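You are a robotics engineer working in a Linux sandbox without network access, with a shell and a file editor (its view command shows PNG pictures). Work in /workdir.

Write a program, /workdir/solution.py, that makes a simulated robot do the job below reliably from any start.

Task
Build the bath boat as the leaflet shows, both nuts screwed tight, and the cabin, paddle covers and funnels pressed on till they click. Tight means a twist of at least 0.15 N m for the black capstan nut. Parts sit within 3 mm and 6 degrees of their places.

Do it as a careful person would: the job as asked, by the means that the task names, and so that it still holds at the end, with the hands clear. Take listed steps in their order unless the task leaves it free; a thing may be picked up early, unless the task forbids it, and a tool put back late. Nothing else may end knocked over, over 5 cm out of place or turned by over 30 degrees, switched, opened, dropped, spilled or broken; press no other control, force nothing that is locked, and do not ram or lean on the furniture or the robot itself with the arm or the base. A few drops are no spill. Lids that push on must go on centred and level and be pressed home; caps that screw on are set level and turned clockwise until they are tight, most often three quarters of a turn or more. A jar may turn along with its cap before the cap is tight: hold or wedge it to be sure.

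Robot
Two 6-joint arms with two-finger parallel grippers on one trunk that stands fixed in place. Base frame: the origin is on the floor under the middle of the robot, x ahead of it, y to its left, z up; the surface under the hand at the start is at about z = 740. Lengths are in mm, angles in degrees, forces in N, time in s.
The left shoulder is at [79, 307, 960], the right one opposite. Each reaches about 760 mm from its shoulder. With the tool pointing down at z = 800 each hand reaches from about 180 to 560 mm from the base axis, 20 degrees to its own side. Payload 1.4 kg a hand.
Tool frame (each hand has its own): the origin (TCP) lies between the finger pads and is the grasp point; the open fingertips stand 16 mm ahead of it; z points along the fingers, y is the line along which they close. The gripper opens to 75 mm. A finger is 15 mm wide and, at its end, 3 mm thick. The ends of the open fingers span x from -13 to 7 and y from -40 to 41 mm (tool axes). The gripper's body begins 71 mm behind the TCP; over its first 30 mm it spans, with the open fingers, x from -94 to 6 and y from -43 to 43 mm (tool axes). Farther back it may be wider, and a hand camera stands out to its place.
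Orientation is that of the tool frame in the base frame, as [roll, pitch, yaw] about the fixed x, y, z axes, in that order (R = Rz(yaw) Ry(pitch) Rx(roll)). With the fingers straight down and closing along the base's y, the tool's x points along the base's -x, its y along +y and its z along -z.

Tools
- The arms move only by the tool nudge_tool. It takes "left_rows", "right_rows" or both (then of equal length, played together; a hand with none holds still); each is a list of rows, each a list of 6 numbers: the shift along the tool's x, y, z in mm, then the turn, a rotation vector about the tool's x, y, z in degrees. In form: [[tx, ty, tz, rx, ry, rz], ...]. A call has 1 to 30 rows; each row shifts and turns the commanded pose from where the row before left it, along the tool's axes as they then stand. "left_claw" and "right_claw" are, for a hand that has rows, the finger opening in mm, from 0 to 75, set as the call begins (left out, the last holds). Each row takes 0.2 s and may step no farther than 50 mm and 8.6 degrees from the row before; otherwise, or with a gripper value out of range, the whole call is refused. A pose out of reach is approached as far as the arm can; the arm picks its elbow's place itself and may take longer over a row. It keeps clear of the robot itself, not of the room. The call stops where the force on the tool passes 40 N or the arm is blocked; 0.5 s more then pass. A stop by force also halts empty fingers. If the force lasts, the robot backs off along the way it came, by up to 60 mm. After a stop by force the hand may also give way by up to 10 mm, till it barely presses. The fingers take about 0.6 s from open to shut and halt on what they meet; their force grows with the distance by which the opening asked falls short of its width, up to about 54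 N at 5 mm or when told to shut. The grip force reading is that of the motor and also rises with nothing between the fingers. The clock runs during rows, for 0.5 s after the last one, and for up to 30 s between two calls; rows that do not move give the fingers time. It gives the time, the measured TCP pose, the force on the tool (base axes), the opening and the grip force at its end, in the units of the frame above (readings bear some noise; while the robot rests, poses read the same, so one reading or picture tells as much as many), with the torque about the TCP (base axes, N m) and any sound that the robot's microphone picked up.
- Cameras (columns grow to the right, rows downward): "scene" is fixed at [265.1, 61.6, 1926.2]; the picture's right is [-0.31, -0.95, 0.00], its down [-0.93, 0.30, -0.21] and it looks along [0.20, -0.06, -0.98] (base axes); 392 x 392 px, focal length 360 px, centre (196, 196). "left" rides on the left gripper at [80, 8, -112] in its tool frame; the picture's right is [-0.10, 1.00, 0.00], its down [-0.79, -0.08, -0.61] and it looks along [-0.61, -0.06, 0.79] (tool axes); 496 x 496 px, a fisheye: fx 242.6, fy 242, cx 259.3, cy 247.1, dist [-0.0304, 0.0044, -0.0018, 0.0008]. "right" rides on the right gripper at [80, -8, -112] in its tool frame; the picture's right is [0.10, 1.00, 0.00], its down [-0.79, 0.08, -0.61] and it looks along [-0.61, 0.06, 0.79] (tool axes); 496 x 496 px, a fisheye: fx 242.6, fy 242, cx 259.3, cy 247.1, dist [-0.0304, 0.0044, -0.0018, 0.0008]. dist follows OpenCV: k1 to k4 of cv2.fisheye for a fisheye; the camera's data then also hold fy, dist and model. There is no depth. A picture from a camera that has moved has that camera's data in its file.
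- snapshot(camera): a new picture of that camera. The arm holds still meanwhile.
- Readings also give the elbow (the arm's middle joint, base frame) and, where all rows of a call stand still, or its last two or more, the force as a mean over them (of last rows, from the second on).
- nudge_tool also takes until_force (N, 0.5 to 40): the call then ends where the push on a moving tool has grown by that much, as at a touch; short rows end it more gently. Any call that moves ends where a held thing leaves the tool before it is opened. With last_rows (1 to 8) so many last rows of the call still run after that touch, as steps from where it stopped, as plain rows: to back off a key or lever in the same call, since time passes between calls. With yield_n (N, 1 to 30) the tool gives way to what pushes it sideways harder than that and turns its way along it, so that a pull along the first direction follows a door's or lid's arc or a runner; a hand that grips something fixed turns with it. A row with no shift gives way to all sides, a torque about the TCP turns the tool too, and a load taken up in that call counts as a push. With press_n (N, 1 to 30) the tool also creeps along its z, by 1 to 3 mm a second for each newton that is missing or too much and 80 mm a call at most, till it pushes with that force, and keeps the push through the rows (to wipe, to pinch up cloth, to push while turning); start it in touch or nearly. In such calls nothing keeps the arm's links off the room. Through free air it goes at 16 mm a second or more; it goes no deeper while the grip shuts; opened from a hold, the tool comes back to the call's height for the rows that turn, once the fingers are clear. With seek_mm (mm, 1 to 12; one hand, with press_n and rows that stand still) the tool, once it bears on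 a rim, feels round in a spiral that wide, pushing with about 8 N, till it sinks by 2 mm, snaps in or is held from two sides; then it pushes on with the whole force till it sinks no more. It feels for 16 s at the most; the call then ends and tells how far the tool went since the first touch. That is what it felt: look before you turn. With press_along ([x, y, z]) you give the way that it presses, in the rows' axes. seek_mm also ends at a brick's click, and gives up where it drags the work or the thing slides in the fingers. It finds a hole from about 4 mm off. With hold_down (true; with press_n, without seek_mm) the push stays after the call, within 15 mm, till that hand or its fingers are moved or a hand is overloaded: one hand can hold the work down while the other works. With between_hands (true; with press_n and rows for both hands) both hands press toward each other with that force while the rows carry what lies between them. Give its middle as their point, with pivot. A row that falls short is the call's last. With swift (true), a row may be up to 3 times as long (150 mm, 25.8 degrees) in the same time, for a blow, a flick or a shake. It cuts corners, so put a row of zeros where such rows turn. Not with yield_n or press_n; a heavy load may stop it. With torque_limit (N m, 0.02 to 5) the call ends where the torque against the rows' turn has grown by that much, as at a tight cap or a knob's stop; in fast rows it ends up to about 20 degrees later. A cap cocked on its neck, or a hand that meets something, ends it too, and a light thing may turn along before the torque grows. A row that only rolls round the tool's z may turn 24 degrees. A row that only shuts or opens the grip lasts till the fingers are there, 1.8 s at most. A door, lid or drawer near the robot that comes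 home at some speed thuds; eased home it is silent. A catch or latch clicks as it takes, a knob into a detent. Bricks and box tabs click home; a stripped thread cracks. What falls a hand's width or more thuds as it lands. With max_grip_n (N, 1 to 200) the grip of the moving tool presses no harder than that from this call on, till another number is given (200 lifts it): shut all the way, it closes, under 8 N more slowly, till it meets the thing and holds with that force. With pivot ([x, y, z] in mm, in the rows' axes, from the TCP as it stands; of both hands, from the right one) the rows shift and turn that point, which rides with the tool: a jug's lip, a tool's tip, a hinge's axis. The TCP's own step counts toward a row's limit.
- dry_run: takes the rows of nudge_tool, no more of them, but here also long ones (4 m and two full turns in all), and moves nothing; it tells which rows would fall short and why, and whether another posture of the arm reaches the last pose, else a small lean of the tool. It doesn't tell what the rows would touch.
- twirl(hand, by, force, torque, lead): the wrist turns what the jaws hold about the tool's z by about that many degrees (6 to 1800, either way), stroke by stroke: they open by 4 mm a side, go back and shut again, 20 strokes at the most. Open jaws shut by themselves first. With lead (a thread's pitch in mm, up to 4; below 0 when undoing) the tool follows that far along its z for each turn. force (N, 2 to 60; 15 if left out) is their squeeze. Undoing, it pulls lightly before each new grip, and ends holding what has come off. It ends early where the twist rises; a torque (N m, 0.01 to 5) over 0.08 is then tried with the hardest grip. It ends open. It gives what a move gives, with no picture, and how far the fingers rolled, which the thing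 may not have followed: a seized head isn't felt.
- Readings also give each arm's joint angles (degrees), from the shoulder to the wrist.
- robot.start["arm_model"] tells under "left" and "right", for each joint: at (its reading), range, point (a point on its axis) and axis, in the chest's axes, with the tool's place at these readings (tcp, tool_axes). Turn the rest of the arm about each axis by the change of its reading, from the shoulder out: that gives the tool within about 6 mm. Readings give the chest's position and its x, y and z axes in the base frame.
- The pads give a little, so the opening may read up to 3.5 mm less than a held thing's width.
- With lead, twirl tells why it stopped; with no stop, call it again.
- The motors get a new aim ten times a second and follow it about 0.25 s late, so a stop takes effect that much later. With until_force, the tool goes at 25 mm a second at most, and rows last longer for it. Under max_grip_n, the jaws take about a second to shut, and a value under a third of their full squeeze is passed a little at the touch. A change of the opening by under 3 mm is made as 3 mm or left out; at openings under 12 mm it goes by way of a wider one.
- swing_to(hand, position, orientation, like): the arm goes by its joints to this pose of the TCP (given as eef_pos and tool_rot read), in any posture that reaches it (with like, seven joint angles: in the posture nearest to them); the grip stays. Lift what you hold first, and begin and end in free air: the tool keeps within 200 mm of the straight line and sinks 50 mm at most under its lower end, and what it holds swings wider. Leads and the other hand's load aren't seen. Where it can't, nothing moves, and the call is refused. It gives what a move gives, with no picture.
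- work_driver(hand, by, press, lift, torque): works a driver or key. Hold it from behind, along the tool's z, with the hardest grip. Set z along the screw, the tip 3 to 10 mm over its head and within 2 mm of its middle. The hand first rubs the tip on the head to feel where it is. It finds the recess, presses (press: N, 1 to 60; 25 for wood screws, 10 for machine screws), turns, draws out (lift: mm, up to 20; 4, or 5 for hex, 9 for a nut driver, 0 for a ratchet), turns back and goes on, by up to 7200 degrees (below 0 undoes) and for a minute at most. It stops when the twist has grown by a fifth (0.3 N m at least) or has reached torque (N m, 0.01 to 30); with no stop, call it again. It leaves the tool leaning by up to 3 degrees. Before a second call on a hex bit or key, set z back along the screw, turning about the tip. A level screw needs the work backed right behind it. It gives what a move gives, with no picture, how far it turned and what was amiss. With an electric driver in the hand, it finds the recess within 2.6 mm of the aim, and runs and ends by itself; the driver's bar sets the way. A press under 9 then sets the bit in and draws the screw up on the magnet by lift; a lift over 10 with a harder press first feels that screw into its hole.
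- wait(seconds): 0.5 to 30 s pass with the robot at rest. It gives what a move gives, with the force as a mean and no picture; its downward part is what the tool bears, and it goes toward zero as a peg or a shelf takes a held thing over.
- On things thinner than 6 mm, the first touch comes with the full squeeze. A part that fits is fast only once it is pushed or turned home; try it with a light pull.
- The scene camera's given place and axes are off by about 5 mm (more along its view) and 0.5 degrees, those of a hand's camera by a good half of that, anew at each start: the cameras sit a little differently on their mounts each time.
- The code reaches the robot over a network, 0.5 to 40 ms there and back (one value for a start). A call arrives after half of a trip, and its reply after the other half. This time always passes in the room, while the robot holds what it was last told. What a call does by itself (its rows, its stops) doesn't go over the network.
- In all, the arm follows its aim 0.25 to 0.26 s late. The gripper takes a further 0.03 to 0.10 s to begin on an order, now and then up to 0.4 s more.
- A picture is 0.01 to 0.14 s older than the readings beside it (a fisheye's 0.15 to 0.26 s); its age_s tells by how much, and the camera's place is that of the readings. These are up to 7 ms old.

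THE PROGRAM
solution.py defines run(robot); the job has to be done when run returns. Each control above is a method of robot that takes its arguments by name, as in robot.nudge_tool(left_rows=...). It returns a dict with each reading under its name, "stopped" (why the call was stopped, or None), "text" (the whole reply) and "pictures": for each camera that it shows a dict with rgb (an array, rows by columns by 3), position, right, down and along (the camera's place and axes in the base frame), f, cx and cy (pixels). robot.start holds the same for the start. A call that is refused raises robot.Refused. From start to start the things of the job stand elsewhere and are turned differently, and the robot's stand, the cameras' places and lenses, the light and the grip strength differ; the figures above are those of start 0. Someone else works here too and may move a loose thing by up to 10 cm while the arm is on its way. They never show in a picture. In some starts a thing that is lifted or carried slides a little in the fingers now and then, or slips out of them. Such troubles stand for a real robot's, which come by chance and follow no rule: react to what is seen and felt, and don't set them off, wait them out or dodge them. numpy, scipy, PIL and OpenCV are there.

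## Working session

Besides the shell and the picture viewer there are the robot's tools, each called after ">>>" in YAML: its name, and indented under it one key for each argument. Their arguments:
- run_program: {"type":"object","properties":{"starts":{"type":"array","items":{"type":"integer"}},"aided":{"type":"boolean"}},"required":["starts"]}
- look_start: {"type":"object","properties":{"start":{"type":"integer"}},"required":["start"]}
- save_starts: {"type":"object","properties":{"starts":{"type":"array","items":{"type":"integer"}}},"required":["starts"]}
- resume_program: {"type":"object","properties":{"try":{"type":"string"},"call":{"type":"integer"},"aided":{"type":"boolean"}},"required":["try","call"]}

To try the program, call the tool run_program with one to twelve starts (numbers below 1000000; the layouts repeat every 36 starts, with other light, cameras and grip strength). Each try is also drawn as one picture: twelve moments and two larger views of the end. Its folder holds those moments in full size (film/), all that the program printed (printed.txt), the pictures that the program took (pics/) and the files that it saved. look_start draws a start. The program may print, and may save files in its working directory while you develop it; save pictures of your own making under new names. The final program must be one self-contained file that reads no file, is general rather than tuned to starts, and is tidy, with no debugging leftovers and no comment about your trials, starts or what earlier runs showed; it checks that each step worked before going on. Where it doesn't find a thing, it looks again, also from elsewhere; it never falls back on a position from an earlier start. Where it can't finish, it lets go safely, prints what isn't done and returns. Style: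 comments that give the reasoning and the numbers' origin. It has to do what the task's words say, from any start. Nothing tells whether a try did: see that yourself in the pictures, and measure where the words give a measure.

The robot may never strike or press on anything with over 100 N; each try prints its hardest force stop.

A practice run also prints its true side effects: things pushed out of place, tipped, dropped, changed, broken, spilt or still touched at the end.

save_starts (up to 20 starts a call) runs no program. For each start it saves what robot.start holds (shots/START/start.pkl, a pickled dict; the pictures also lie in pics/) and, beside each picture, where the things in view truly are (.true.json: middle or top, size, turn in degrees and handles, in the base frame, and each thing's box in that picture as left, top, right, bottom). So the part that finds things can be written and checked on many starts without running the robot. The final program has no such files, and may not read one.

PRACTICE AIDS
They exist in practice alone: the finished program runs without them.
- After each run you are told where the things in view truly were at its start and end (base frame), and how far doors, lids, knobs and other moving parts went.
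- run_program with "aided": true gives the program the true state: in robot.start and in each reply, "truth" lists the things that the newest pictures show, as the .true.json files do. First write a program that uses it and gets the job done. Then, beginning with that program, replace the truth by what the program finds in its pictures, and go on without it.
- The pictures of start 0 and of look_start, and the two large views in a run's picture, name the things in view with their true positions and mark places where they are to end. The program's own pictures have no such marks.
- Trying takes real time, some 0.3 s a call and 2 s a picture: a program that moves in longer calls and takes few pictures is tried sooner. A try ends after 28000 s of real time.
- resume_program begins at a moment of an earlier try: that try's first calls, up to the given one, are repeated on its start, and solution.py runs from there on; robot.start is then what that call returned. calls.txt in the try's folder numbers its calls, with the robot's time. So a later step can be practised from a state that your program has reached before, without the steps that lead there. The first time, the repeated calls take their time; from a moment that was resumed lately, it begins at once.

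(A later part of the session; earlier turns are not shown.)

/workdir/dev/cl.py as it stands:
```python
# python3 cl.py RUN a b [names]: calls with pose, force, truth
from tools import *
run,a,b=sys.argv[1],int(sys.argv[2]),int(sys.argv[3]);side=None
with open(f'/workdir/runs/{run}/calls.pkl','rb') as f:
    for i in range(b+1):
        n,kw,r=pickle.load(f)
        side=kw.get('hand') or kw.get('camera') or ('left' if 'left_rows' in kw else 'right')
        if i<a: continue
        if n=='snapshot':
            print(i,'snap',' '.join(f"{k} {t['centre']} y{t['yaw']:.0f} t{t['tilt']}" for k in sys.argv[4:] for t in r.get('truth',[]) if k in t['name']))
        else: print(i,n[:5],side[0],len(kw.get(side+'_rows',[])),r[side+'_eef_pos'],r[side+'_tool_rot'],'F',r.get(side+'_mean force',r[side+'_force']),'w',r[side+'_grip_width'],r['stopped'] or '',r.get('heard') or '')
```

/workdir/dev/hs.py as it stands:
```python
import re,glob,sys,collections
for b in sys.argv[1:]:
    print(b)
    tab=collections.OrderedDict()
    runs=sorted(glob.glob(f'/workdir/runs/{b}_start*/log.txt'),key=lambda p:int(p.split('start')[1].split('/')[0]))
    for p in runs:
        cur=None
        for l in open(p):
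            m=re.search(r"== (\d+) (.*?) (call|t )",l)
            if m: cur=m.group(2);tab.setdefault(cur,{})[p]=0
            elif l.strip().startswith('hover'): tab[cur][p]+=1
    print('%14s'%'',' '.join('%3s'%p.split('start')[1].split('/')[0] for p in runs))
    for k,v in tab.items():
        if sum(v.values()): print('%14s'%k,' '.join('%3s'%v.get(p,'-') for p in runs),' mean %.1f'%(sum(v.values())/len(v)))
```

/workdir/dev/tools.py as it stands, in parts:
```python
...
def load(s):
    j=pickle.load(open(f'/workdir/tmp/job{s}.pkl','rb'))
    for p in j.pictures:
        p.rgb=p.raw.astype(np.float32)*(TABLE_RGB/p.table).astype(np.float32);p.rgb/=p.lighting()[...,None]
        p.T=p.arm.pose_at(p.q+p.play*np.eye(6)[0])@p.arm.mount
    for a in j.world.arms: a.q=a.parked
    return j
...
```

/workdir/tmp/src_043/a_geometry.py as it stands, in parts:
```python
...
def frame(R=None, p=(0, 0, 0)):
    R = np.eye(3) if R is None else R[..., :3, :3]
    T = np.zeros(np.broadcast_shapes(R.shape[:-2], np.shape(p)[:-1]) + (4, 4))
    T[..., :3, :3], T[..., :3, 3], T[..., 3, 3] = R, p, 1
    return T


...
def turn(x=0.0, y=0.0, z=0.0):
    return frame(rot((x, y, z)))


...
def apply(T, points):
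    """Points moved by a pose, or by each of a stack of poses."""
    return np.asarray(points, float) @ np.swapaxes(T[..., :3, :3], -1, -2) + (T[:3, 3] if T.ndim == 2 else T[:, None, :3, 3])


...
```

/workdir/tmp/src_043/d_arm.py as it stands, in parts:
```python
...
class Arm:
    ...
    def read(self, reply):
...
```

```bash
cd /workdir && cat src/d_arm.py
```

```text
from a_geometry import *

# ----------------------------------------------------------------------- arm
# Link lengths and joint ranges are those of robot.start["arm_model"]. The joints are yaw, shoulder,
# elbow, wrist pitch, wrist yaw and roll, with the right arm's signs for both arms.

UPPER_ARM, FOREARM, CRANK, WRIST = 264.0, 252.2, 13.76, 74.0
WRIST_TO_TCP = np.array([44.0, 0.0, 166.0])
DOWN = np.diag([-1.0, 1.0, -1.0])
# Inside the ranges by some degrees; the elbow also keeps off straight, and off folding the hand onto the arm.
LOWEST, HIGHEST = np.array([-100, -40, 30, -85, 8, -115]), np.array([100, 112, 148, 85, 172, 115])
STIFFNESS = np.array([1.4, 1.4, 1.4, 0.175, 0.175, 0.175])   # N m per degree: the readings while pressing
DEAD_BAND = np.array([0.17, 0.75, 0.6, 0.65, 0.55, 0.35])   # degrees by which friction holds each joint back
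RUN_UP = 0.7      # degrees of travel that take up a dead band even twice as wide
YAW_PLAY = 0.17   # degrees by which the arm trails its yaw motor, as the hand's camera shows


class Setback(Exception):
    """A step didn't come out as planned; the caller looks again and starts it anew."""


class OutOfReach(Setback):
    """No hand can work at that place on the boat, as the boat lies now."""


class Arm:
    """One arm. Joint readings are called q; pose() and the moves use true poses, by way of the calibration."""

    def __init__(self, robot, side):
        self.robot, self.side, self.sign = robot, side, 1 if side == 'left' else -1
        model, chest = robot.start['arm_model'][side], np.array(robot.start['chest position'])
        self.shoulder = chest + [model['point'][0][0], model['point'][0][1], model['point'][1][2]]
        # Six joint offsets, then the sag of the links in degrees per 100 mm of lever; the World refines them.
        self.calibration = np.array([0, 0, 0, 0, 0, 0, 0.1, 0.3, 0.4, 0.8, 1.2])
        self.base = np.array([0, 0, 0, 0, -0.9, 0.0])   # the twist by which the whole arm stands off, at the shoulder
        self.parked = np.array([12.0 * self.sign, -8, 95, 80, 90, 0])
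        self.wobble = np.zeros(6)   # what the calibration leaves unexplained at the present pose
        self.lag = np.array([[0.3, 0.7, 0.5, 0.55, 0.45, 0.3]] * 2)   # friction's dead band, backward and forward
        self.play, self.travelled = 0.0, 0.0
        self.clicks, self.clashes = 0, 0   # how often a click was heard, and how often the other arm was in the way
        self.held, self.pinch, self.span, self.planned = None, None, None, None
        self.aimed, self.failed = None, []   # the pose at which it works now, and those at which that went wrong
        self.q = self.inverse(self.read_pose(robot.start))
        self.read(robot.start)
        self.command = self.q
        picture = robot.start['pictures'][side]
        axes = Rotation.from_matrix(np.c_[picture['right'], picture['down'], picture['along']]).as_matrix()
        self.mount = inv(self.read_pose(robot.start)) @ frame(axes, picture['position'])

    # ---- kinematics

    def chain(self, q):
        """The tool's pose, and a point on and the direction of each joint's axis."""
        Z, pitch = about(2, q[..., 0]), q[..., 1] + q[..., 2] + q[..., 3]
        points = [self.shoulder + 0 * Z[..., 0], self.shoulder + 20 * Z[..., 0]]
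        for length, angle in ((UPPER_ARM, q[..., 1]), (FOREARM, q[..., 1] + q[..., 2] - CRANK), (WRIST, pitch)):
            points.append(points[-1] + length * (Z @ about(1, angle))[..., 2])
        wrist = Z @ about(1, pitch)
        R = wrist @ about(0, q[..., 4] - 90) @ about(2, q[..., 5])
        axes = [Z[..., 2], Z[..., 1], Z[..., 1], Z[..., 1], wrist[..., 0], R[..., 2]]
        return frame(R, points[-1] + R @ WRIST_TO_TCP), np.stack(points + points[-1:], -2), np.stack(axes, -2)

    def forward(self, q):
        return self.chain(q)[0]

    def inverse(self, T):
        """Joints for a pose or a stack of poses. Out of reach, the elbow comes out straight."""
        R = T[..., :3, :3]
        W = T[..., :3, 3] - R @ WRIST_TO_TCP - self.shoulder
        yaw = np.arctan2(W[..., 1], W[..., 0]) / RAD
        R = about(2, -yaw) @ R
        pitch = np.arctan2(R[..., 0, 2], R[..., 2, 2]) % (2 * np.pi)
        out, up = np.hypot(W[..., 0], W[..., 1]) - 20 - WRIST * np.sin(pitch), W[..., 2] - WRIST * np.cos(pitch)
        bend = np.arccos(np.clip((out ** 2 + up ** 2 - UPPER_ARM ** 2 - FOREARM ** 2) / (2 * UPPER_ARM * FOREARM), -1, 1))
        shoulder = (np.arctan2(out, up) - np.arctan2(FOREARM * np.sin(bend), UPPER_ARM + FOREARM * np.cos(bend))) / RAD
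        elbow = bend / RAD + CRANK
        return np.stack([yaw, shoulder, elbow, pitch / RAD - shoulder - elbow, 90 - np.arcsin(R[..., 1, 2].clip(-1, 1)) / RAD,
                         np.arctan2(R[..., 1, 0], R[..., 1, 1]) / RAD], -1)

    def jacobian(self, q, point=None):
        """The twist of the TCP (or of a point that rides with the tool) per degree of each joint."""
        T, points, axes = self.chain(q)
        return np.vstack([cross(axes, (T[:3, 3] if point is None else point) - points).T * RAD, axes.T])

    def error_terms(self, q):
        """The matrix that turns the calibration into true minus read joint angles."""
        T, points, axes = self.chain(q)
        hand = T[..., :3, 3] - T[..., :3, :3] @ [44.0, 0, 120]
        moments = -cross(axes, hand[..., None, :] - points)[..., 2] / 100
        terms = np.zeros(q.shape + (11,))
        terms[..., :6] = np.eye(6)
        terms[..., 1, 7] = UPPER_ARM * np.sin(q[..., 1] * RAD) / 100
        for joint, column in ((1, 6), (2, 8), (3, 9), (4, 10)):
            terms[..., joint, column] = moments[..., joint]
        return terms

    def true_joints(self, q):
        return q + self.error_terms(q) @ self.calibration

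    def footing(self):
        return twisted(shift(*self.shoulder), self.base) @ shift(*-self.shoulder)

    def pose_at(self, q):
        return self.footing() @ self.forward(self.true_joints(q))

    def joints_for(self, T):
        """The readings at which the tool truly is at T."""
        true = self.inverse(inv(self.footing()) @ T)
        q = true - self.error_terms(true) @ self.calibration
        return true - self.error_terms(q) @ self.calibration

    @staticmethod
    def margin(q):
        return np.minimum(q - LOWEST, HIGHEST - q).min(-1)

    def pose(self):
        return twisted(self.pose_at(self.q + self.play * np.eye(6)[0]), self.wobble)

    # ---- calls

    def read_pose(self, reply):
        return frame(Rotation.from_euler('xyz', reply[self.side + '_tool_rot'], degrees=True).as_matrix(),
                     reply[self.side + '_eef_pos'])

    def listen(self, reply):
        self.clicks += any(word in str(reply.get('heard')) for word in ('snap', 'click'))

    def read(self, reply):
        q = self.inverse(self.read_pose(reply))
        self.play = np.clip(self.play - (q - self.q)[0], -YAW_PLAY, YAW_PLAY)
        self.travelled += np.abs(q - self.q).max()
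        self.q, self.opening, self.reply = q, reply[self.side + '_grip_width'], reply
        self.listen(reply)
        self.force = np.array(reply.get(self.side + '_mean force', reply[self.side + '_force']))
        self.torque = reply[self.side + '_torque']

    def swing(self, q):
        """Go by the joints. This sets the commanded pose outright, so it also brings my copy of it in step."""
        T = self.forward(q)
        try:
            self.read(self.robot.swing_to(hand=self.side, position=T[:3, 3].tolist(),
                                          orientation=Rotation.from_matrix(T[:3, :3]).as_euler('xyz', degrees=True).tolist()))
        except self.robot.Refused:
            return
        self.command = self.q if self.reply['stopped'] else q

    def follow(self, path, claw=None, speed=1.0, rest=2, **options):
        """Lead the command through a list of joint angles. Raises Setback if the robot cuts the call short.

        The arm trails by 0.25 s and a picture is as old again, so the last rows stand still.
        """
        steps = [self.command]
        for q in list(path) + list(path[-1:]) * rest:
            a, n = steps[-1], 1
            while True:
                part = a + (q - a) * np.linspace(0, 1, n + 1)[:, None]
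                T = self.forward(part)
                far = np.linalg.norm(np.diff(T[:, :3, 3], axis=0), axis=1).max() / 48
                turned = np.arccos(np.clip(((T[1:, :3, :3] * T[:-1, :3, :3]).sum((1, 2)).min() - 1) / 2, -1, 1)) / RAD / 8.3
                if max(far, turned) <= speed:
                    break
                n = max(n + 1, int(n * max(far, turned) / speed))
            steps += list(part[1:])
        T = self.forward(np.array(steps))
        rows = [np.r_[D[:3, 3], rotvec(D)].tolist() for D in (inv(a) @ b for a, b in zip(T, T[1:]))]
        if claw is not None:
            options[self.side + '_claw'] = float(np.clip(claw, 0, 75))
        for i in range(0, len(rows), 30):
            try:
                self.read(self.robot.nudge_tool(**{self.side + '_rows': rows[i:i + 30]}, **options))
            except self.robot.Refused as refusal:
                raise Setback(f'a move was refused ({refusal})')
            self.command = steps[min(i + 30, len(rows))]
            if self.reply['stopped']:
                self.command = self.q
                raise Setback(self.reply['stopped'])
            if 'as far as the arm can' in self.reply['text']:
                self.command, self.clashes = self.q, self.clashes + ('other arm' in self.reply['text'])
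                self.swing(self.q)
                raise Setback('the arm fell short')
            if self.held and self.opening < 1.5:
                raise Setback(f'the {self.held.name} slipped out of the fingers')
        lead = self.command - self.q
        if np.abs(np.array(steps)[:, 0] - self.q[0]).max() > 2:   # after a long way the last direction decides
            self.play = -YAW_PLAY * np.clip(lead[0] / 0.15, -1, 1)

    def spring(self, q, force):
        """By how much the command must lead the joints for the fingertips to press straight down.

        A command that merely went deeper would push sideways as well, since the wrist is the softest.
        """
        return self.jacobian(q, apply(self.forward(q), (0, 0, 16)))[2] / RAD * -force / 1000 / STIFFNESS

    def push(self, start, force):
        """Wind up to a force, from the command at which the tool touched."""
        self.follow(list(np.linspace(self.command, start + self.spring(self.q, force), 5)[1:]))

    def grip(self, opening, **options):
        self.follow([self.command], claw=opening, rest=1, **options)

    # ---- moves

    def aim(self, T):
        """Like joints_for, but allowing for the wobble and the yaw's play: for goals close by."""
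        q = self.joints_for(twisted(T, -self.wobble))
        way = q[0] - self.q[0] - self.play
        q[0] -= self.play if abs(way) < 0.04 else -YAW_PLAY * np.sign(way)
        return q

    def step_to(self, T, point=None, slack=0.15, learn=True, **options):
        """One straight move. Each joint that has to move is led by its dead band; the others are left alone."""
        here = self.pose()
        twist = twist_to(here, T)
        n = int(max(np.linalg.norm(twist[:3]) / 12, np.linalg.norm(twist[3:]) / 4)) + 1
        path = [self.aim(twisted(here, twist * (i + 1) / n)) for i in range(n)]
        if learn and self.margin(np.array(path)).min() < -3:
            raise Setback('out of reach')
        worth = np.maximum(np.linalg.norm(self.jacobian(self.q, point)[:3], axis=0), 1.5)   # mm per degree
        start, before, lead, commands = self.q, self.q, self.command - self.q, []
        for q in np.clip(path, LOWEST - 3, HIGHEST + 3):
            moves = np.abs(q - before) * worth > slack
            lead = np.where(moves, np.where(q > before, self.lag[1], -self.lag[0]), lead)
            before = np.where(moves, q, before)
            commands.append(before + lead)
        self.follow(commands, **options)
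        if learn and self.force[2] < 3:   # unhindered, a joint that was told to move ends at the edge of its dead band
            for j in np.flatnonzero(before != start):
                way = int(lead[j] > 0)
                seen = (self.command - self.q)[j] * np.sign(lead[j])
                self.lag[way, j] = np.clip(0.25 * self.lag[way, j] + 0.75 * seen, 0.1, 1.5)

    def way_down(self, T, aside=(0, 0, 0)):
        """The way that each joint is to go in a stroke down onto T.

        Joints that have no part in the stroke are dragged all the same, so that they land alike each time.
        It then begins some mm off the vertical: as near to aside as may be.
        """
        q, above = self.joints_for(np.array([T, raised(T, 6)]))
        ways = np.where(np.abs(q - above) > 0.1, np.sign(q - above), list(product((1, -1), repeat=6)))
        return ways[np.argmin(np.linalg.norm(RUN_UP * ways @ self.jacobian(q)[:2].T + aside[:2], axis=1))]

    def come_down(self, T, way, lead):
        """Rise, and come down onto T with every joint dragged along at the edge of its dead band.

        lead is by how much the command is expected to end ahead of the joints. Returns by how much it did.
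        """
        q, above = (self.joints_for(twisted(raised(T, height), -self.wobble)) for height in (0, 6))
        q[0], above[0] = q[0] + YAW_PLAY * way[0], above[0] + YAW_PLAY * way[0]
        top = above + lead - way * (2 * DEAD_BAND + RUN_UP)
        self.follow([top] * 2 + list(np.linspace(top, above + lead, 4)[1:]) + list(np.linspace(above, q, 4)[1:] + lead))
        self.play = -YAW_PLAY * way[0]
        return self.command - self.q

    def go_on(self, drop, way):
        """Carry a stroke on downward. Joints that have no part in that get slack, so that they stay."""
        change = self.inverse(raised(self.forward(self.true_joints(self.q)), -drop)) - self.true_joints(self.q)
        slack = np.where(np.abs(change) < 0.1, -way * DEAD_BAND, 0)
        self.follow(list(self.command + slack + np.outer([1 / 3, 2 / 3, 1], change)))

    def sweep(self, T, angle=0.0, force=0.0, **options):
        """Go straight to T, turning by an angle about the vertical on the way, and pressing down till the end."""
        start = self.pose()
        twist = twist_to(start, frame(rot(-angle * UP) @ T[:3, :3], T[:3, 3]))
        path = self.joints_for(np.array([
            twisted(twisted(start, k * twist - self.wobble), np.r_[0, 0, 0, k * angle * UP])
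            for k in np.linspace(0, 1, int(max(abs(angle) / 7.5, np.linalg.norm(twist[:3]) / 6)) + 2)]))
        lead, commands = 0.0, [self.command] * (2 if 'claw' in options else 0)
        for before, q in zip(path, path[1:]):
            lead = np.where(np.abs(q - before) > 0.05, np.sign(q - before) * DEAD_BAND, lead)
            commands.append(q + lead + self.spring(q, force))
        self.follow(commands + [path[-1] + lead], rest=1, **options)

    def settle(self, T, tolerance=1.0, point=(0, 0, 10), turn_tolerance=1.0, tries=5):
        """Bring the tool to T, judged at a point given in the tool's frame, unless it comes to bear on something."""
        goal = apply(T, point)
        for _ in range(tries):
            here = self.pose()
            miss = apply(here, point) - goal
            if (np.linalg.norm(miss * [1, 1, 0.6]) < tolerance
                    and np.linalg.norm(twist_to(here, T)[3:]) < turn_tolerance):
                return
            self.step_to(T, goal, slack=0.4 * tolerance)
            if self.force[2] > 8:
                return
```

```bash
cd /workdir && cat src/f_search.py src/e_world.py
```

```text
from e_world import *

# ------------------------------------------------------------------- finding

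LYING = np.array([4, 4, 0.2, 0.3, 0.3, 5])   # the spread of a pose on the table that isn't refined yet


def hand_mask(picture):
    """The pixels that the hand itself hides, or that lie outside the fisheye's circle."""
    if 'hand' not in picture.maps:
        steps = np.arange(0, picture.size, 4) + 1.5
        pixels = np.stack(np.meshgrid(steps, steps), -1).reshape(-1, 2)
        tool = inv(picture.arm.mount)
        hidden = np.isfinite(cast_scene([(picture.fingers, tool), (HAND_BODY, tool)], picture.rays(pixels))[0])
        hidden = (hidden | ~picture.shows(pixels, 2)).reshape(len(steps), -1).astype(np.uint8)
        picture.maps['hand'] = cv2.resize(cv2.dilate(hidden, np.ones((3, 3))), (picture.size,) * 2,
                                          interpolation=cv2.INTER_NEAREST) > 0
    return picture.maps['hand']


def unhidden(picture, pixels, margin=5):
    return picture.shows(pixels, margin) & (picture.sample(pixels, hand_mask(picture).astype(np.float32)) < 0.5)


def patches(picture, thing):
    """The places where a patch of the thing's colours suggests that it lies."""
    like = np.max([picture.likeness(colour) for colour in thing.colours], axis=0)
    mask = ((like > 0.5) & (like > picture.likeness(TABLE)) & ~hand_mask(picture)).astype(np.uint8)
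    mask = cv2.morphologyEx(mask, cv2.MORPH_CLOSE, np.ones((3, 3)))
    count, labels, stats, centres = cv2.connectedComponentsWithStats(mask)
    height = apply(thing.stands[0], thing.pinches[0][0])[2]   # the colours are those round its first pinch
    side = np.sort(thing.shape.high - thing.shape.low)
    places = []
    for i in np.argsort(-stats[1:, 4]) + 1:
        place = picture.on_plane(centres[i], TABLE_Z + height)
        distance = np.linalg.norm(place - picture.T[:3, 3])
        area = stats[i, 4] * (distance / picture.focal[0]) ** 2
        if stats[i, 4] >= 8 and distance < 750 and thing.least < area < 2 * side[1] * side[2]:
            places.append(place)
    return places


def region_match(picture, thing, T, reach):
    """Paint the thing at pose T and slide that over the picture by up to reach mm.

    Returns a score (1: every pixel has its colour and none of them lies just outside) and the pose.
    """
    shape, seen = thing.shape, inv(picture.T) @ T
    pixels = picture.project(apply(seen, shape.corners))
    step = max(1.0, np.ptp(pixels, axis=0).max() / 48)
    slide = int(reach * picture.focal[0] / np.linalg.norm(apply(seen, shape.middle)) / step) + 1
    columns, rows = (np.arange(a - (3 + slide) * step, b + (3 + slide) * step, step) for a, b in zip(pixels.min(0), pixels.max(0)))
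    grid = np.stack(np.meshgrid(columns, rows), -1)
    inner = grid[slide:-slide, slide:-slide]
    painted = cast_scene([(shape, seen)], picture.rays(inner.reshape(-1, 2)), picture.T[2, :3])[1].reshape(inner.shape[:2])
    solid = painted != UNKNOWN
    known = unhidden(picture, grid, 1)
    around = (cv2.dilate(solid.astype(np.uint8), np.ones((5, 5))) > 0) & ~solid
    table = picture.sample(grid, picture.likeness(TABLE))

    def correlate(values, template):
        return cv2.matchTemplate((values * known).astype(np.float32), template.astype(np.float32), cv2.TM_CCORR)

    colours = set(painted[solid]) - {GLARE, SHADED}
    if not colours:
        return 0.0, T
    like = {colour: picture.sample(grid, picture.likeness(colour)) for colour in colours}
    total = sum(correlate(like[colour] - 0.5 * table, painted == colour) for colour in colours)
    total = total - correlate(np.max([like[colour] for colour in colours], axis=0) * (1 - table), around)
    total /= np.isin(painted, list(colours)).sum()
    row, column = np.unravel_index(np.argmax(total), total.shape)
    middle = apply(T, shape.middle)
    pixel = picture.project(apply(seen, shape.middle)) + step * (np.array([column, row]) - slide)
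    return float(total[row, column]), shift(*(picture.on_plane(pixel, middle[2]) - middle)) @ T


def in_view(picture, place, radius):
    """How well a picture shows a ball: the share of it that is clear, over the square of its distance in m."""
    around = place + radius * np.array([[0, 0, 0], [1, 0, 0], [-1, 0, 0], [0, 1, 0], [0, -1, 0], [0.7, 0.7, 0], [-0.7, 0.7, 0],
                                        [0.7, -0.7, 0], [-0.7, -0.7, 0]])
    clear = unhidden(picture, picture.project(apply(inv(picture.T), around)))
    return clear.mean() ** 4 / (np.linalg.norm(place - picture.T[:3, 3]) / 1000) ** 2


def still_there(pictures, thing):
    """Whether a thing shows where it is thought to be, or that place doesn't show at all."""
    views = [picture for picture in pictures if in_view(picture, thing.middle(), 10) > 4]
    return not views or any(region_match(picture, thing, thing.T, 8)[0] > 0.35 for picture in views)


def guess_pose(world, picture, thing, place):
    """Try every way in which the thing could lie at a place. Returns the best few, as (score, pose)."""
    guesses = []
    for rest in thing.stands:
        span = 360 if rest[2, 2] < 0.99 else 360 / thing.folds if thing.folds else 1
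        for yaw in np.arange(0, span, 15):
            T = shift(place[0], place[1], TABLE_Z) @ turn(z=yaw) @ rest
            guesses.append(region_match(picture, thing, T, 8 + 0.5 * thing.shape.radius))
    guesses.sort(key=lambda guess: -guess[0])
    fits = [try_pose(world, picture, thing, T) for score, T in guesses[:4] if score > max(0.2, 0.7 * guesses[0][0])]
    return [((fit.score + fit.support) / 2, picture.T @ fit.T) for fit in fits]


def sightings(world, pictures, thing, allowed=lambda place: True):
    """All that looks like the thing in these pictures, as (score, pose), the best first.

    What lies on the table shows at the same place from everywhere; the leaflet's drawings don't.
    """
    shown = [(i, *place) for i, picture in enumerate(pictures) for place in patches(picture, thing) if allowed(place)]
    shown, found, size = np.reshape(shown, (-1, 4)), [], 12 + 0.6 * thing.shape.radius
    for _ in range(16):
        if len(shown) == 0:
            break
        near = np.linalg.norm(shown[:, None, 1:] - shown[:, 1:], axis=2) < size
        group = near[np.argmax(near.sum(1))]
        place, witnesses, shown = np.median(shown[group, 1:], axis=0), shown[group, 0], shown[~group]
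        quality = np.array([in_view(picture, place, 0.8 * thing.shape.radius) for picture in pictures])
        views = [i for i in np.argsort(-quality)[:6] if quality[i] >= 0.2 * quality.max()]
        if len(witnesses) < 0.5 * min(len(views), 4):
            continue
        options = []
        for i in [i for i in views if i in witnesses][:4]:
            for score, T in guess_pose(world, pictures[i], thing, place):
                # Glare or the arm's shadow may spoil every third view.
                regions = np.sort([region_match(pictures[k], thing, T, 10)[0] for k in views])[len(views) // 3:]
                options.append((score * np.clip(regions.mean() / 0.7, 0, 1), T))
            if max([score for score, T in options], default=0) > 0.6:
                break
        if options:
            found.append(max(options, key=lambda option: option[0]))
    return sorted(found, key=lambda option: -option[0])


def try_pose(world, picture, thing, T):
    """The fit that comes of a guess of how a thing lies."""
    G = both(inv(picture.T)) @ lever(T[:3, 3] - apply(T, thing.shape.middle)) * [3, 3, 0.3, 0.3, 0.3, 6]
    return search_pose(picture, thing.shape, inv(picture.T) @ T, G @ G.T + world.doubt(picture, T), world.bodies(picture, thing)[:2])


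def laid_flat(thing, T, rests):
    """The pose nearest to T in which the thing lies in one of these ways."""
    def misfit(pose):
        return np.linalg.norm(twist_to(T, pose)[2:])
    options = []
    for rest in rests:
        for S in thing.symmetries:
            M = T[:3, :3] @ (rest @ S)[:3, :3].T
            yaw = heading((M[0, 0] + M[1, 1], M[1, 0] - M[0, 1]))
            options.append(shift(*apply(T, thing.shape.middle)[:2], TABLE_Z) @ turn(z=yaw) @ rest @ S)
    return min(options, key=misfit)


def footprint(thing, T):
    return cv2.convexHull(apply(T, thing.shape.corners)[:, :2].astype(np.float32))


def gap_to(outline, place):
    """How far a place lies outside a convex outline (negative: inside)."""
    return -cv2.pointPolygonTest(outline, (float(place[0]), float(place[1])), True)


def assign(world, pictures, things, others, enough=0.3, allowed=lambda place: True):
    """Give each of these things the best of its sightings that is off the others and that no twin has taken."""
    taken = [footprint(thing, thing.T) for thing in others if thing.T is not None and not thing.holder]

    def free(place):
        return allowed(place) and all(gap_to(outline, place) > 3 for outline in taken)
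    found = {}
    for thing in things:   # twins share their shape, and so their sightings
        if thing.shape not in found:
            found[thing.shape] = sightings(world, pictures, thing, free)
            print('   sightings', thing.name, [(round(float(s), 2), *apply(T, thing.shape.middle).astype(int).tolist()) for s, T in found[thing.shape]])   # dbg
    options = [(score, thing, T) for thing in things for score, T in found[thing.shape]]
    for score, thing, T in sorted(options, key=lambda option: -option[0]):
        if score > enough and thing.T is None and free(apply(T, thing.shape.middle)):
            world.place(thing, laid_flat(thing, T, thing.stands), LYING)
            taken.append(footprint(thing, thing.T))


def allow_leaning(world, thing, others):
    """What overlaps one of the others may lean on it."""
    corners = apply(thing.T, thing.shape.corners)
    if any(gap_to(footprint(other, other.T), corner) < 2 for other in others for corner in corners):
        world.loosen(thing, [0, 0, 4, 8, 8, 0])


def leaflet_pose(pictures):
    """Where the leaflet stands, if anywhere. Averaged over all pictures, fine detail cancels out except on a printed surface."""
    x, y, z = np.mgrid[400:1100:5, -600:600:5, 10:200:10]
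    points, total, count = np.stack([x, y, z + TABLE_Z], -1).reshape(len(x), -1, 3), 0.0, 3.0
    for picture in pictures:
        tone = np.log(picture.raw.min(-1) + np.float32(20))
        detail = np.clip(cv2.GaussianBlur(tone, (0, 0), 1.2) - cv2.GaussianBlur(tone, (0, 0), 4), -0.15, 0.15)
        pixels = picture.project(apply(inv(picture.T), points))
        clear = unhidden(picture, pixels)
        total, count = total + clear * picture.sample(pixels, detail), count + clear
    printed = np.ascontiguousarray(np.abs(total / count).reshape(x.shape).T, np.float32)
    face = [(LEAN * height, aside, height - 10) for aside in range(-200, 201, 10) for height in z[0, 0]]
    best, pose = 0.035, None   # its print gives about 0.055
    for yaw in range(-36, 37, 2):
        steps = np.rint(apply(turn(z=yaw), face) / [5, 5, 10]).astype(int)
        score = sum(np.roll(printed[k], (-j, -i), (0, 1)) for i, j, k in steps) / len(face)
        j, i = np.unravel_index(np.argmax(score), score.shape)
        if score[j, i] > best:
            best, pose = score[j, i], shift(x[i, j, 0], y[i, j, 0], TABLE_Z) @ turn(z=yaw)
    print('   leaflet', round(best, 3), np.median(score).round(3), pose is not None and (pose[:2, 3], heading(pose[:, 0]).round()))   # dbg
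    return pose
from b_parts import *
from c_vision import *
from d_arm import *

# --------------------------------------------------------------------- world


class World:
    """A Kalman filter over the arms' calibration and the poses of all things.

    Every outline that is fitted in a picture refines the thing's pose and the arm's calibration
    together. The state is kept in the arms and things themselves; here lives its covariance.
    """

    WOBBLE = np.array([0.9, 0.9, 0.8, 0.2, 0.2, 0.2])        # what the arm model leaves over
    FIT_ERROR = np.array([0.15, 0.15, 0.4, 0.35, 0.35, 0.2])  # what blur and shading do to a fit, camera axes

    def __init__(self, robot, things):
        self.robot, self.things = robot, things
        self.arms = [Arm(robot, side) for side in ('left', 'right')]
        spread = []
        for arm in self.arms:   # per arm: calibration, base, camera mount, wobble
            arm.states = np.split(len(spread) + np.arange(29), [11, 17, 23])
            spread += [1.5, 1.5, 1.5, 2.5, 2.5, 3.5, 0.2, 0.3, 0.3, 0.4, 0.5, 6, 6, 1, 0.4, 0.4, 0,
                       2.5, 2.5, 2.5, 0.2, 0.2, 0.2, *self.WOBBLE]
        for thing in things:
            thing.states = len(spread) + np.arange(6)
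            spread += [0.0] * 6
        self.P = np.diag(np.square(spread))
        self.fingers, self.table, self.newest = {}, {'left': TABLE_RGB, 'right': TABLE_RGB}, None
        self.lenses = {side: Picture(robot.start['pictures'][side]) for side in self.table}

    # ---- bookkeeping

    def place(self, thing, T, spread, holder=None, pivot=None):
        """Set a thing's pose afresh, with the spread of its twist."""
        thing.T, thing.holder = T, holder
        self.P[thing.states] = self.P[:, thing.states] = 0
        self.loosen(thing, spread, pivot)

    def spread(self, thing, spread, pivot=None):
        """The covariance of a twist about the pivot, or about the thing's middle."""
        G = np.zeros((len(self.P), 6))
        G[thing.states] = lever(thing.T[:3, 3] - (apply(thing.T, thing.shape.middle) if pivot is None else pivot)) * spread
        return G @ G.T

    def loosen(self, thing, spread, pivot=None):
        self.P += self.spread(thing, spread, pivot)

    def tie(self, thing, base, T, spread):
        """Set a thing's pose to one that shares the errors of the thing it sits on."""
        thing.T, thing.holder = T, None
        G = lever(T[:3, 3] - base.T[:3, 3])
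        self.P[thing.states] = G @ self.P[base.states]
        self.P[:, thing.states] = self.P[:, base.states] @ G.T
        self.loosen(thing, spread)

    def sliding(self, things, mm, degrees):
        """The covariance of these things having slid as one: on the table, or between the fingers."""
        first, G = things[0], np.zeros((len(self.P), 6))
        pivot = first.holder.pinch if first.holder else first.middle()
        spread = np.repeat([mm, degrees], 3) * ([1, 0.1, 1, 0.15, 1, 0.15] if first.holder else [1, 1, 0, 0, 0, 1])
        for thing in things:
            G[thing.states] = lever(thing.T[:3, 3] - pivot) * spread
        return G @ G.T

    def jostle(self, things, mm, degrees):
        self.P += self.sliding(things, mm, degrees)

    def correct(self, change):
        for arm in self.arms:
            calibration, base, mount, wobble = (change[states] for states in arm.states)
            arm.calibration, arm.base, arm.wobble = arm.calibration + calibration, arm.base + base, arm.wobble + wobble
            arm.mount = twisted(arm.mount, mount)
        for thing in self.things:
            if thing.T is not None:
                thing.T = twisted(thing.T, change[thing.states])

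    # ---- seeing

    def fingers_of(self, arm):
        opening = round(arm.opening)
        if opening not in self.fingers:
            self.fingers[opening] = hand_shapes(opening)
        return self.fingers[opening]

    def other(self, arm):
        return self.arms[arm is self.arms[0]]

    def look(self, arm):
        reply = self.robot.snapshot(camera=arm.side)
        arm.listen(reply)
        picture = Picture(reply['pictures'][arm.side], self.table[arm.side])
        self.table[arm.side] = picture.table
        picture.arm, picture.fingers, picture.q, picture.play = arm, self.fingers_of(arm), arm.q, arm.play
        self.renew_wobble(arm)
        picture.T, self.newest = arm.pose() @ arm.mount, picture
        return picture

    def renew_wobble(self, arm):
        """The wobble is forgotten over some five degrees of joint travel."""
        kept, states = min(np.exp(-arm.travelled / 5), 0.95), arm.states[3]
        arm.wobble, arm.travelled = arm.wobble * kept, 0.0
        self.P[states] *= kept
        self.P[:, states] *= kept
        self.P[states, states] += (1 - kept ** 2) * self.WOBBLE ** 2

    def review(self, pictures, things):
        """Go through earlier pictures again, as if the arms stood where they took them."""
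        now = [(arm.q, arm.play) for arm in self.arms]
        for picture in pictures:
            arm = picture.arm
            arm.q, arm.play, arm.travelled = picture.q, picture.play, np.inf
            self.renew_wobble(arm)
            picture.T = arm.pose() @ arm.mount
            for thing in things:
                self.observe(picture, thing)
        for arm, stand in zip(self.arms, now):
            (arm.q, arm.play), arm.travelled = stand, np.inf
            self.renew_wobble(arm)

    def bodies(self, picture, without=None):
        """All that may hide something in a picture, with poses in the camera's frame: its own hand comes first."""
        tool, base, other = inv(picture.arm.mount), inv(picture.T), self.other(picture.arm)
        return ([(picture.fingers, tool), (HAND_BODY, tool)]
                + list(zip((self.fingers_of(other), HAND_BODY, HAND_CAMERA), [base @ other.pose()] * 3))
                + [(thing.shape, base @ thing.pose()) for thing in self.things if thing.T is not None and thing is not without])

    def sway(self, arm, point):
        """How the tool's twist about a point, in base axes, changes with the state."""
        G = np.zeros((6, len(self.P)))
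        calibration, base, _, wobble = arm.states
        G[:, wobble], G[:, base] = lever(point - arm.pose()[:3, 3]), lever(point - arm.shoulder)
        G[:, calibration] = G[:, wobble] @ arm.jacobian(arm.true_joints(arm.q)) @ arm.error_terms(arm.q)
        return G

    def sensitivity(self, arm, thing, T):
        """How the pose T of a thing in the arm's camera changes with the state. No thing: the fingers."""
        H, camera = np.zeros((6, len(self.P))), arm.pose() @ arm.mount
        if thing is not None:
            place = apply(camera, T[:3, 3])
            H = (self.sway(thing.holder, place) if thing.holder else H) - self.sway(arm, place)
            H[:, thing.states] = both(thing.holder.pose()) if thing.holder else np.eye(6)
            H = both(inv(camera)) @ H
        H[:, arm.states[2]] = -both(inv(arm.mount)) @ lever(arm.mount[:3, :3] @ T[:3, 3])
        return H

    def doubt(self, picture, T):
        """The covariance of where a known pose T appears in the picture, as far as it is due to the arm."""
        probe = self.things[0]
        H = self.sensitivity(picture.arm, probe, inv(picture.T) @ T)
        H[:, probe.states] = 0
        return H @ self.P @ H.T + np.diag(self.FIT_ERROR ** 2)

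    def observe(self, picture, thing=None, enough=0.75, upsets=()):
        """Fit a thing (or the fingers) in the newest picture and learn from it. Returns the fit, if it is good.

        upsets are the covariances of ever greater mishaps; one is believed only if it makes for a clearly better fit.
        """
        arm = picture.arm
        if thing is None:
            shape, T, others = picture.fingers, inv(arm.mount), [(HAND_BODY, inv(arm.mount))]
        else:
            shape, T, others = thing.shape, inv(picture.T) @ thing.pose(), self.bodies(picture, thing)
        H, options = self.sensitivity(arm, thing, T), []
        # Polished steel's edges shift with what they mirror, so its size says little about its distance and tilt.
        error = self.FIT_ERROR * ([1, 1, 6, 6, 6, 1] if thing and STEEL in thing.colours else 1)
        for k, upset in enumerate((0, *upsets)):
            S = H @ (self.P + upset) @ H.T + np.diag(error ** 2)
            fit = search_pose(picture, shape, T, S, others)
            options.append((fit.merit - 0.12 * k, fit, S, self.P + upset))
            _, fit, S, P = max(options, key=lambda option: option[0])
            if fit.merit > (0.75 if k else 1.05) or fit.length < 60:   # a scrap of outline can't prove a mishap
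                break
        self.last = fit   # dbg
        if fit.merit < enough:
            return None
        prior = np.linalg.inv(S)
        gain = P @ H.T @ prior
        self.correct(gain @ twist_to(T, fit.T))
        P = P - gain @ (S - np.linalg.inv(prior + fit.information)) @ gain.T
        self.P = (P + P.T) / 2
        picture.T = arm.pose() @ arm.mount
        return fit
```

```bash
cd /workdir && python3 dev/hs.py 043; dev/lg 043_113 4 "see|aside|vantage" | head -90
```

```text
043
                91 111 112 113 114 116 117 119 120 124 125 154
        rudder   1   1   3   1   1   -   1   2   7   3   1   3  mean 2.2
        wheels   1   1   5   2   1   -   1   1   2   3   5   2  mean 2.2
   ballast bar   6  10   7  49  11   -   7   2   9   9   3  10  mean 11.2
          deck   2   2   2   2   2   -   2   1   2  24   2   4  mean 4.1
     first nut   2   2   2   2   1   -   3   4   2   2   1   2  mean 2.1
    second nut   2   2   2   1   2   -   3   5   1   1  11   3  mean 3.0
         cabin   1   2   2   0   1   -   2   2   3   1   1   1  mean 1.5
   green cover   1  11   2   -   6   -   1   6   1   2   2  22  mean 5.4
     red cover   2   2   1   -   3   -   1   1   4   4   2   2  mean 2.2
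          roof   2   1   2   -   1   -   1   2   3   2   1   1  mean 1.6
  first funnel   2   3   2   -   1   -   2   1   2   3   2   2  mean 2.0
 second funnel   7   2   1   -   1   -   3   1   3   1   3   1  mean 2.3
    wheelhouse   2   2   1   -   1   -   1   1   2   1   1   2  mean 1.4
     life ring   2   2   3   -   1   -   2   1   1   1   1   2  mean 1.6
          mast   2   1   2   -   1   -   2   1   1   1   1   2  mean 1.4
== 4 ballast bar call 190
 pick ballast bar right at [260 -333] lean 10 w 17.6 skew 0 cost 2.3 call 190
 held: span 17.6 pinch [-1.3 0.1 15.7] planned [0 0 11] turned [0.2 -3.3 0.4]
 insert ballast bar lean 13 call 200
 hover [0 0] [-2.6 0.3 -2.4] [0.9 0.2 -0.2] [-0.9 -1.3 -0.7]
 home [-3 -0.1 2.6] [-0 -0 1.4]
 home [-2.6 0.1 2.7] [-0.6 -0.3 2.5]
 home [-2 0.7 3.4] [-0.2 0.2 4.4]
 home [-1.5 0.8 3.8] [-1.2 -0.6 6.1]
 home [-1.2 0.6 3.7] [-1.1 -0.6 6.9]
 there [-1.8 0.2 1.9] [1 -0.5 0.1] [-0.7 0.7 0.5]
 misfit 2 [-1.5 -0.9 2.2 1.2 -1.9 -0.6]
 misfit 3 [-1.6 -0.9 3 0.9 -2.5 -1.1]
 misfit 4 [-1.5 -1.4 4.1 0.7 -2.4 -1.1]
 misfit 5 [-1.8 -1.2 4.8 0.8 -1.9 -1.2]
Setback: the ballast bar does not sit right.
 pick ballast bar left at [400 -46] lean 9 w 17.6 skew 0 cost 0.5 call 232
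 held: span 17.6 pinch [0.8 0 5.9] planned [0 0 8] turned [-0.2 -0.2 0.2]
 insert ballast bar lean 10 call 244
 hover [0 0] [-2.7 1.7 0.5] [0.4 0.4 -0] [-0.4 0.8 1.1]
 hover [0 0] [0.6 -1.3 3.2] [0.1 -0 0.1] [-0.2 -0.3 -0.6]
 down [0.7 -0.6 1.9] [0.9 -0.3 5.1]
 hover [0 0] [0.8 0.5 2] [0.3 -0 -0] [0.1 -0.1 -0.8]
 down [0.8 1.3 -3.8] [-0.3 0.3 0.5]
 home [0.9 1.2 2.4] [-0.1 -0.2 1.5]
 home [0.9 1.2 2.6] [-0.1 0.2 2.7]
 home [0.8 1.3 3.8] [-0.7 -0.5 5.5]
 home [0.9 1.2 5.2] [0.6 -0.6 9.9]
 there [0.5 0.6 3.1] [0.2 -0.2 -0.1] [0.9 -0.6 2.3]
 hover [0 0] [-0.8 0.6 2.5] [0.4 0.2 -0.1] [-0.7 0.5 -0.5]
 down [-1 1.7 0.8] [-1.8 1.2 1.8]
 hover [0 0] [1.8 1 3.5] [-0.1 -0.1 -0.1] [0 0 -0.9]
 hover [0 0] [-0.8 1.1 2.1] [-0 0.2 -0] [-0.9 0.6 -1]
 down [-0.1 0.9 -3.3] [0.2 -0.2 -0.2]
 home [-0.1 0.8 3.1] [0 -0.3 1.8]
 home [0 0.7 3.7] [0.2 0.1 4.4]
 home [0.3 0.8 4] [-1 0.6 6]
 home [0.2 0.9 4.6] [-1.6 1.2 8.4]
 there [-0.3 0.7 3.2] [-0 0.1 0] [-1 -0.5 1.6]
 hover [0 0] [0.5 -0.9 4.5] [0.2 -0.1 -0.1] [-0 -0.3 -0.8]
 down [0.8 -0.6 1.1] [-0.3 -0.1 2.4]
 hover [0 0] [0.1 0.8 1.4] [-0 0.2 0] [0.9 -1.1 -0.6]
 down [0.5 0.8 -3.1] [0.4 -0.6 -0.4]
 home [0.6 0.8 3.1] [0.1 0.3 1.8]
 home [0.5 0.5 3.4] [-0.8 0.1 3.5]
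 home [0.5 0.5 3.5] [-0.5 0.4 4.9]
 home [0.4 0.5 4.7] [-1 1.1 7.9]
 there [0.5 0.4 3.9] [-0.4 0.1 0] [-0.4 -0.9 3.3]
 hover [0 0] [0.6 -0.1 4.6] [0 -0.3 -0] [-0.2 0.2 -0.7]
 down [0.3 0.7 -2] [-0.1 0.5 -0]
 hover [-0.2 -0.2] [0.2 -0.6 2.1] [0.1 -0.1 0.2] [-1.4 1.3 -0.9]
 down [0.3 -0.6 2] [-0.1 -0.1 3]
 hover [-0.2 0] [-1.3 2 1.1] [0 0.3 -0] [-1.6 0.8 -0.2]
 hover [-0.2 0] [-1.4 0.9 1.8] [0.5 0.1 0] [-0.5 0.5 -0.8]
 down [-1.6 1.5 1.5] [-1.1 1 2]
 hover [-0.2 0] [0.8 -0.4 3.4] [-0.2 -0 0] [-0.2 0.3 -0.3]
 down [1.3 -0.6 1.8] [0.1 0.2 1.9]
 hover [-0.2 0] [0.8 -1.3 5] [-0.2 0 -0.1] [-0.3 0 -1]
 hover [-0.2 0] [1.3 -0.2 5.2] [0.1 -0.3 0.1] [-0.6 0.7 -0.9]
 down [1 0.3 1.9] [-0.1 0.1 2.7]
 hover [-0.2 0] [-1.5 0.5 1.4] [0.3 0.5 0] [-0.7 0.6 0.6]
 down [-0.5 0.4 2.4] [0.4 -0.7 3.7]
 hover [-0.2 0] [0.6 -0.2 2.5] [0.2 -0.2 -0] [-0.4 0.3 -0.6]
 down [1.2 -0.5 2.4] [-0.4 0.8 3.6]
 hover [-0.2 0] [0.2 -1.2 1.8] [-0.1 -0.2 -0.1] [-0.7 0.3 -0.9]
 down [0 -0.7 2.6] [0.5 0.1 5.4]
 hover [-0.2 0] [-1.2 1.2 1.6] [0.3 0.2 -0.1] [-0.5 1.1 0.8]
 down [-0.8 1.4 2.5] [0.5 -0.7 3.5]
 hover [-0.2 0] [0.5 -0.3 2.9] [0.1 -0.1 0] [-1 1 -0.8]
 down [1 -0.6 1.9] [0.6 -0.2 3.2]
Setback: the ballast bar does not go on.
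 put ballast bar at [256 -4] lean 10 call 358
 pick ballast bar right at [254 -5] lean 0 w 17.6 skew 0 cost 0.7 call 366
 held: span 17.6 pinch [-2.7 -0.1 8.3] planned [0 0 11] turned [-0 -0.2 -0.2]
 misfit 1 [4.7 1.1 2.3 1.8 -6.1 -0]
 misfit 2 [0.8 -1.1 -0.4 -1 -1.1 0.2]
 misfit 1 [1.2 0.4 -1.4 0 0.4 -0.1]
 insert ballast bar lean 0 call 384
 hover [-0.2 0] [-4 -2 0] [-0.4 0.7 -0.1] [0.7 -0.1 0.5]
 hover [-0.2 0] [1.4 1.7 2.8] [0.4 -0.3 -0.1] [0.4 -0.2 -0.7]
 hover [-0.2 0] [0.1 0.6 1.9] [0.1 0.2 0.1] [-0.5 -0.2 -0.7]
 down [0.1 0.6 0.2] [-0.6 -0.8 2.5]
 hover [-0.2 0] [0.7 1.1 2.8] [0.3 0 -0.2] [0 0.1 -0.4]
 down [0.3 0.7 0.3] [-0.1 -0.5 3.1]
 hover [-0.2 0] [0.4 2.4 -0.3] [2.7 -0.2 -0.1] [0.4 -0.1 -0.9]
 hover [-0.2 0] [-0 1.1 1.5] [0.6 -0.2 0] [0 -0.3 -0.4]
 down [-0.1 0.9 -4] [0 0.3 1.6]
 home [0 1 2.4] [-0.3 -0.2 3.3]
 home [0.2 0.9 2.7] [0.2 1 4.6]
 home [0.2 0.7 3] [-1.3 -0.3 6.1]
```

```bash
cd /workdir/dev && export OMP_NUM_THREADS=1; cat > t_bz.py <<'E'
# believed minus true offset of the bar at each hover
from tools import *
import re,glob
for d in sorted(glob.glob('/workdir/runs/043_start*')+glob.glob('/workdir/runs/037_start*')):
    txt=open(d+'/log.txt').read()
    if '== 4 ' not in txt: continue
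    txt=txt.split('== 4 ')[1].split('\n== ')[0];items=[];last=[];g=0
    for l in txt.split('\n'):
        m=re.match(r'\s+#(\d+) see',l)
        if m: last=(last+[int(m[1])])[-2:]
        if l.startswith(' insert'): g+=1
        if l.startswith('   hover'): items.append((g,last,np.array(re.findall(r'\[([^]]*)\]',l)[1].split(),float)+[0,0,6]))
    if not items: continue
    tr={}
    with open(d+'/calls.pkl','rb') as f:
        for i in range(items[-1][1][-1]+1):
            n,kw,r=pickle.load(f)
            if n=='snapshot': tr[i]={t['name']:t for t in r.get('truth',[])}
    E={}
    for g,ns,off in items:
        T={k:v for n in ns for k,v in tr[n].items()}
        if 'steel ballast bar' in T and 'blue boat hull' in T:
            h=T['blue boat hull'];seat=apply(frame(turn(z=h['yaw']),h['centre']),(31+17,0,3.8+9.75-30))
            e=off-(np.array(T['steel ballast bar']['centre'])-seat);E.setdefault(g,[]).append(turn(z=-h['yaw'])[:3,:3]@e)
    print(d[14:],' | '.join(f'{len(v)} {np.mean(v,0).round(1)}' for v in E.values()))
E
python3 t_bz.py
```

```text
037_start108 5 [-0.4  0.3  0.1]
037_start109 2 [-0.5 -0.  -1.4]
037_start110 5 [ 0.1  0.7 -0.3]
037_start115 5 [-0.1  0.1  1. ]
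037_start118 20 [-0.3 -0.3  0.1]
037_start85 6 [-0.9  0.1 -2.2]
037_start86 10 [-1.   0.2 -2.8] | 18 [-1.2 -0.1 -2.7]
037_start87 20 [-1.3  0.  -2.5] | 8 [-0.6 -0.   1.3]
037_start88 4 [-1.3  0.2 -2.3]
037_start89 3 [-0.6 -0.3 -0.8]
037_start90 5 [-0.9  0.2 -1.5]
037_start91 2 [-0.7  0.  -0.9]
043_start111 10 [ 1.4 -0.2  0.1]
043_start112 7 [ 0.6  0.  -0.6]
043_start113 1 [-3.3 -0.5 -5.9] | 20 [-1.   0.2  0.5] | 6 [-0.3  0.3 -1.5] | 20 [-0.3  0.1 -1. ] | 2 [-0.5 -0.4 -0.8]
043_start114 8 [-1.7 -0.4 -1.2] | 3 [-1.8 -0.6 -2.1]
043_start117 7 [ 0.3  0.7 -1. ]
043_start119 2 [-0.3  0.4 -0.4]
043_start120 9 [ 0.3  0.1 -1.1]
043_start124 9 [-0.2  0.3 -0.9]
043_start125 3 [-0.6  0.1 -0.7]
043_start154 10 [ 0.3  0.4 -0.4]
043_start91 6 [-0.   0.5 -1.2]
```

```bash
cd /workdir/dev && export OMP_NUM_THREADS=1; python3 cl.py 043_start113 240 264 bar | cut -c1-150; python3 lk.py 043_start113 261 262 raw=1
```

```text
240 nudge l 3 [396.4, -52.7, 773.0] [177.6, 9.9, 85.1] F [-2.32, 2.83, 0.23] w 33.6  
241 nudge l 3 [397.3, -55.2, 775.1] [177.2, 10.2, 84.9] F [-0.36, 0.96, -0.74] w 33.6  
242 nudge l 2 [397.5, -55.2, 775.2] [177.2, 10.3, 84.9] F [0.31, 0.11, -0.03] w 17.6  
243 nudge l 8 [397.7, -51.1, 803.0] [178.0, 9.6, 85.5] F [-0.89, 0.27, -2.14] w 17.6  
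244 snap bar [397.0, -43.0, 788.0] y88 t1
245 nudge l 10 [402.7, -59.3, 809.8] [178.4, 10.3, 86.4] F [0.56, -0.39, -0.45] w 17.6  
246 nudge r 15 [357.5, -234.4, 836.9] [163.8, -11.9, 154.9] F [-0.21, -0.04, 0.89] w 75.0  
247 snap bar [402.0, -51.0, 796.0] y89 t0
248 snap bar [402.0, -51.0, 796.0] y89 t0
249 nudge l 6 [401.4, -58.4, 781.7] [179.2, 10.1, 87.1] F [0.53, -0.16, -0.69] w 17.6  
250 nudge l 10 [400.3, -50.1, 774.0] [179.6, 10.2, 87.3] F [-0.37, 0.84, 1.05] w 17.6  
251 snap bar [400.0, -42.0, 760.0] y89 t1
252 snap bar [400.0, -42.0, 760.0] y89 t1
253 nudge l 10 [403.5, -53.1, 777.0] [179.2, 10.6, 87.4] F [-0.23, -0.35, -0.59] w 17.6  
254 snap bar [403.0, -45.0, 763.0] y90 t1
255 snap bar [403.0, -45.0, 763.0] y90 t1
256 nudge l 5 [403.4, -52.8, 773.7] [179.2, 10.4, 87.3] F [0.87, -0.26, 5.07] w 17.6  
257 nudge l 10 [403.8, -51.6, 775.5] [179.2, 10.4, 87.2] F [0.06, -0.08, -0.78] w 17.6  
258 snap bar [403.0, -43.0, 762.0] y89 t0
259 snap bar [403.0, -43.0, 762.0] y89 t0
260 nudge l 5 [403.4, -51.2, 769.6] [179.0, 10.4, 87.2] F [-0.27, 0.27, 0.47] w 17.6  
261 nudge l 5 [403.4, -51.3, 769.3] [179.0, 10.4, 87.2] F [-0.11, -0.17, 1.54] w 17.6  
262 nudge l 5 [403.4, -51.3, 769.1] [179.0, 10.4, 87.2] F [-0.12, 0.24, 2.74] w 17.6  
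263 nudge l 5 [403.5, -51.1, 769.1] [179.0, 10.4, 87.2] F [-0.72, -0.49, 5.51] w 17.6  
264 nudge l 5 [403.5, -51.3, 768.8] [179.0, 10.4, 87.2] F [0.58, -0.58, 9.95] w 17.6  Traceback (most recent call last):
  File "/workdir/dev/lk.py", line 23, in <module>
    if __name__=='__main__': main(*sys.argv[1:])
                             ~~~~^^^^^^^^^^^^^^^
  File "/workdir/dev/lk.py", line 13, in main
    n=int(w[0]);ls=[l for l in L if l[0]==n];_,T,side,mount,op,_,_,_,_,poses=ls[-1]
                                                                             ~~^^^^
IndexError: list index out of range
```

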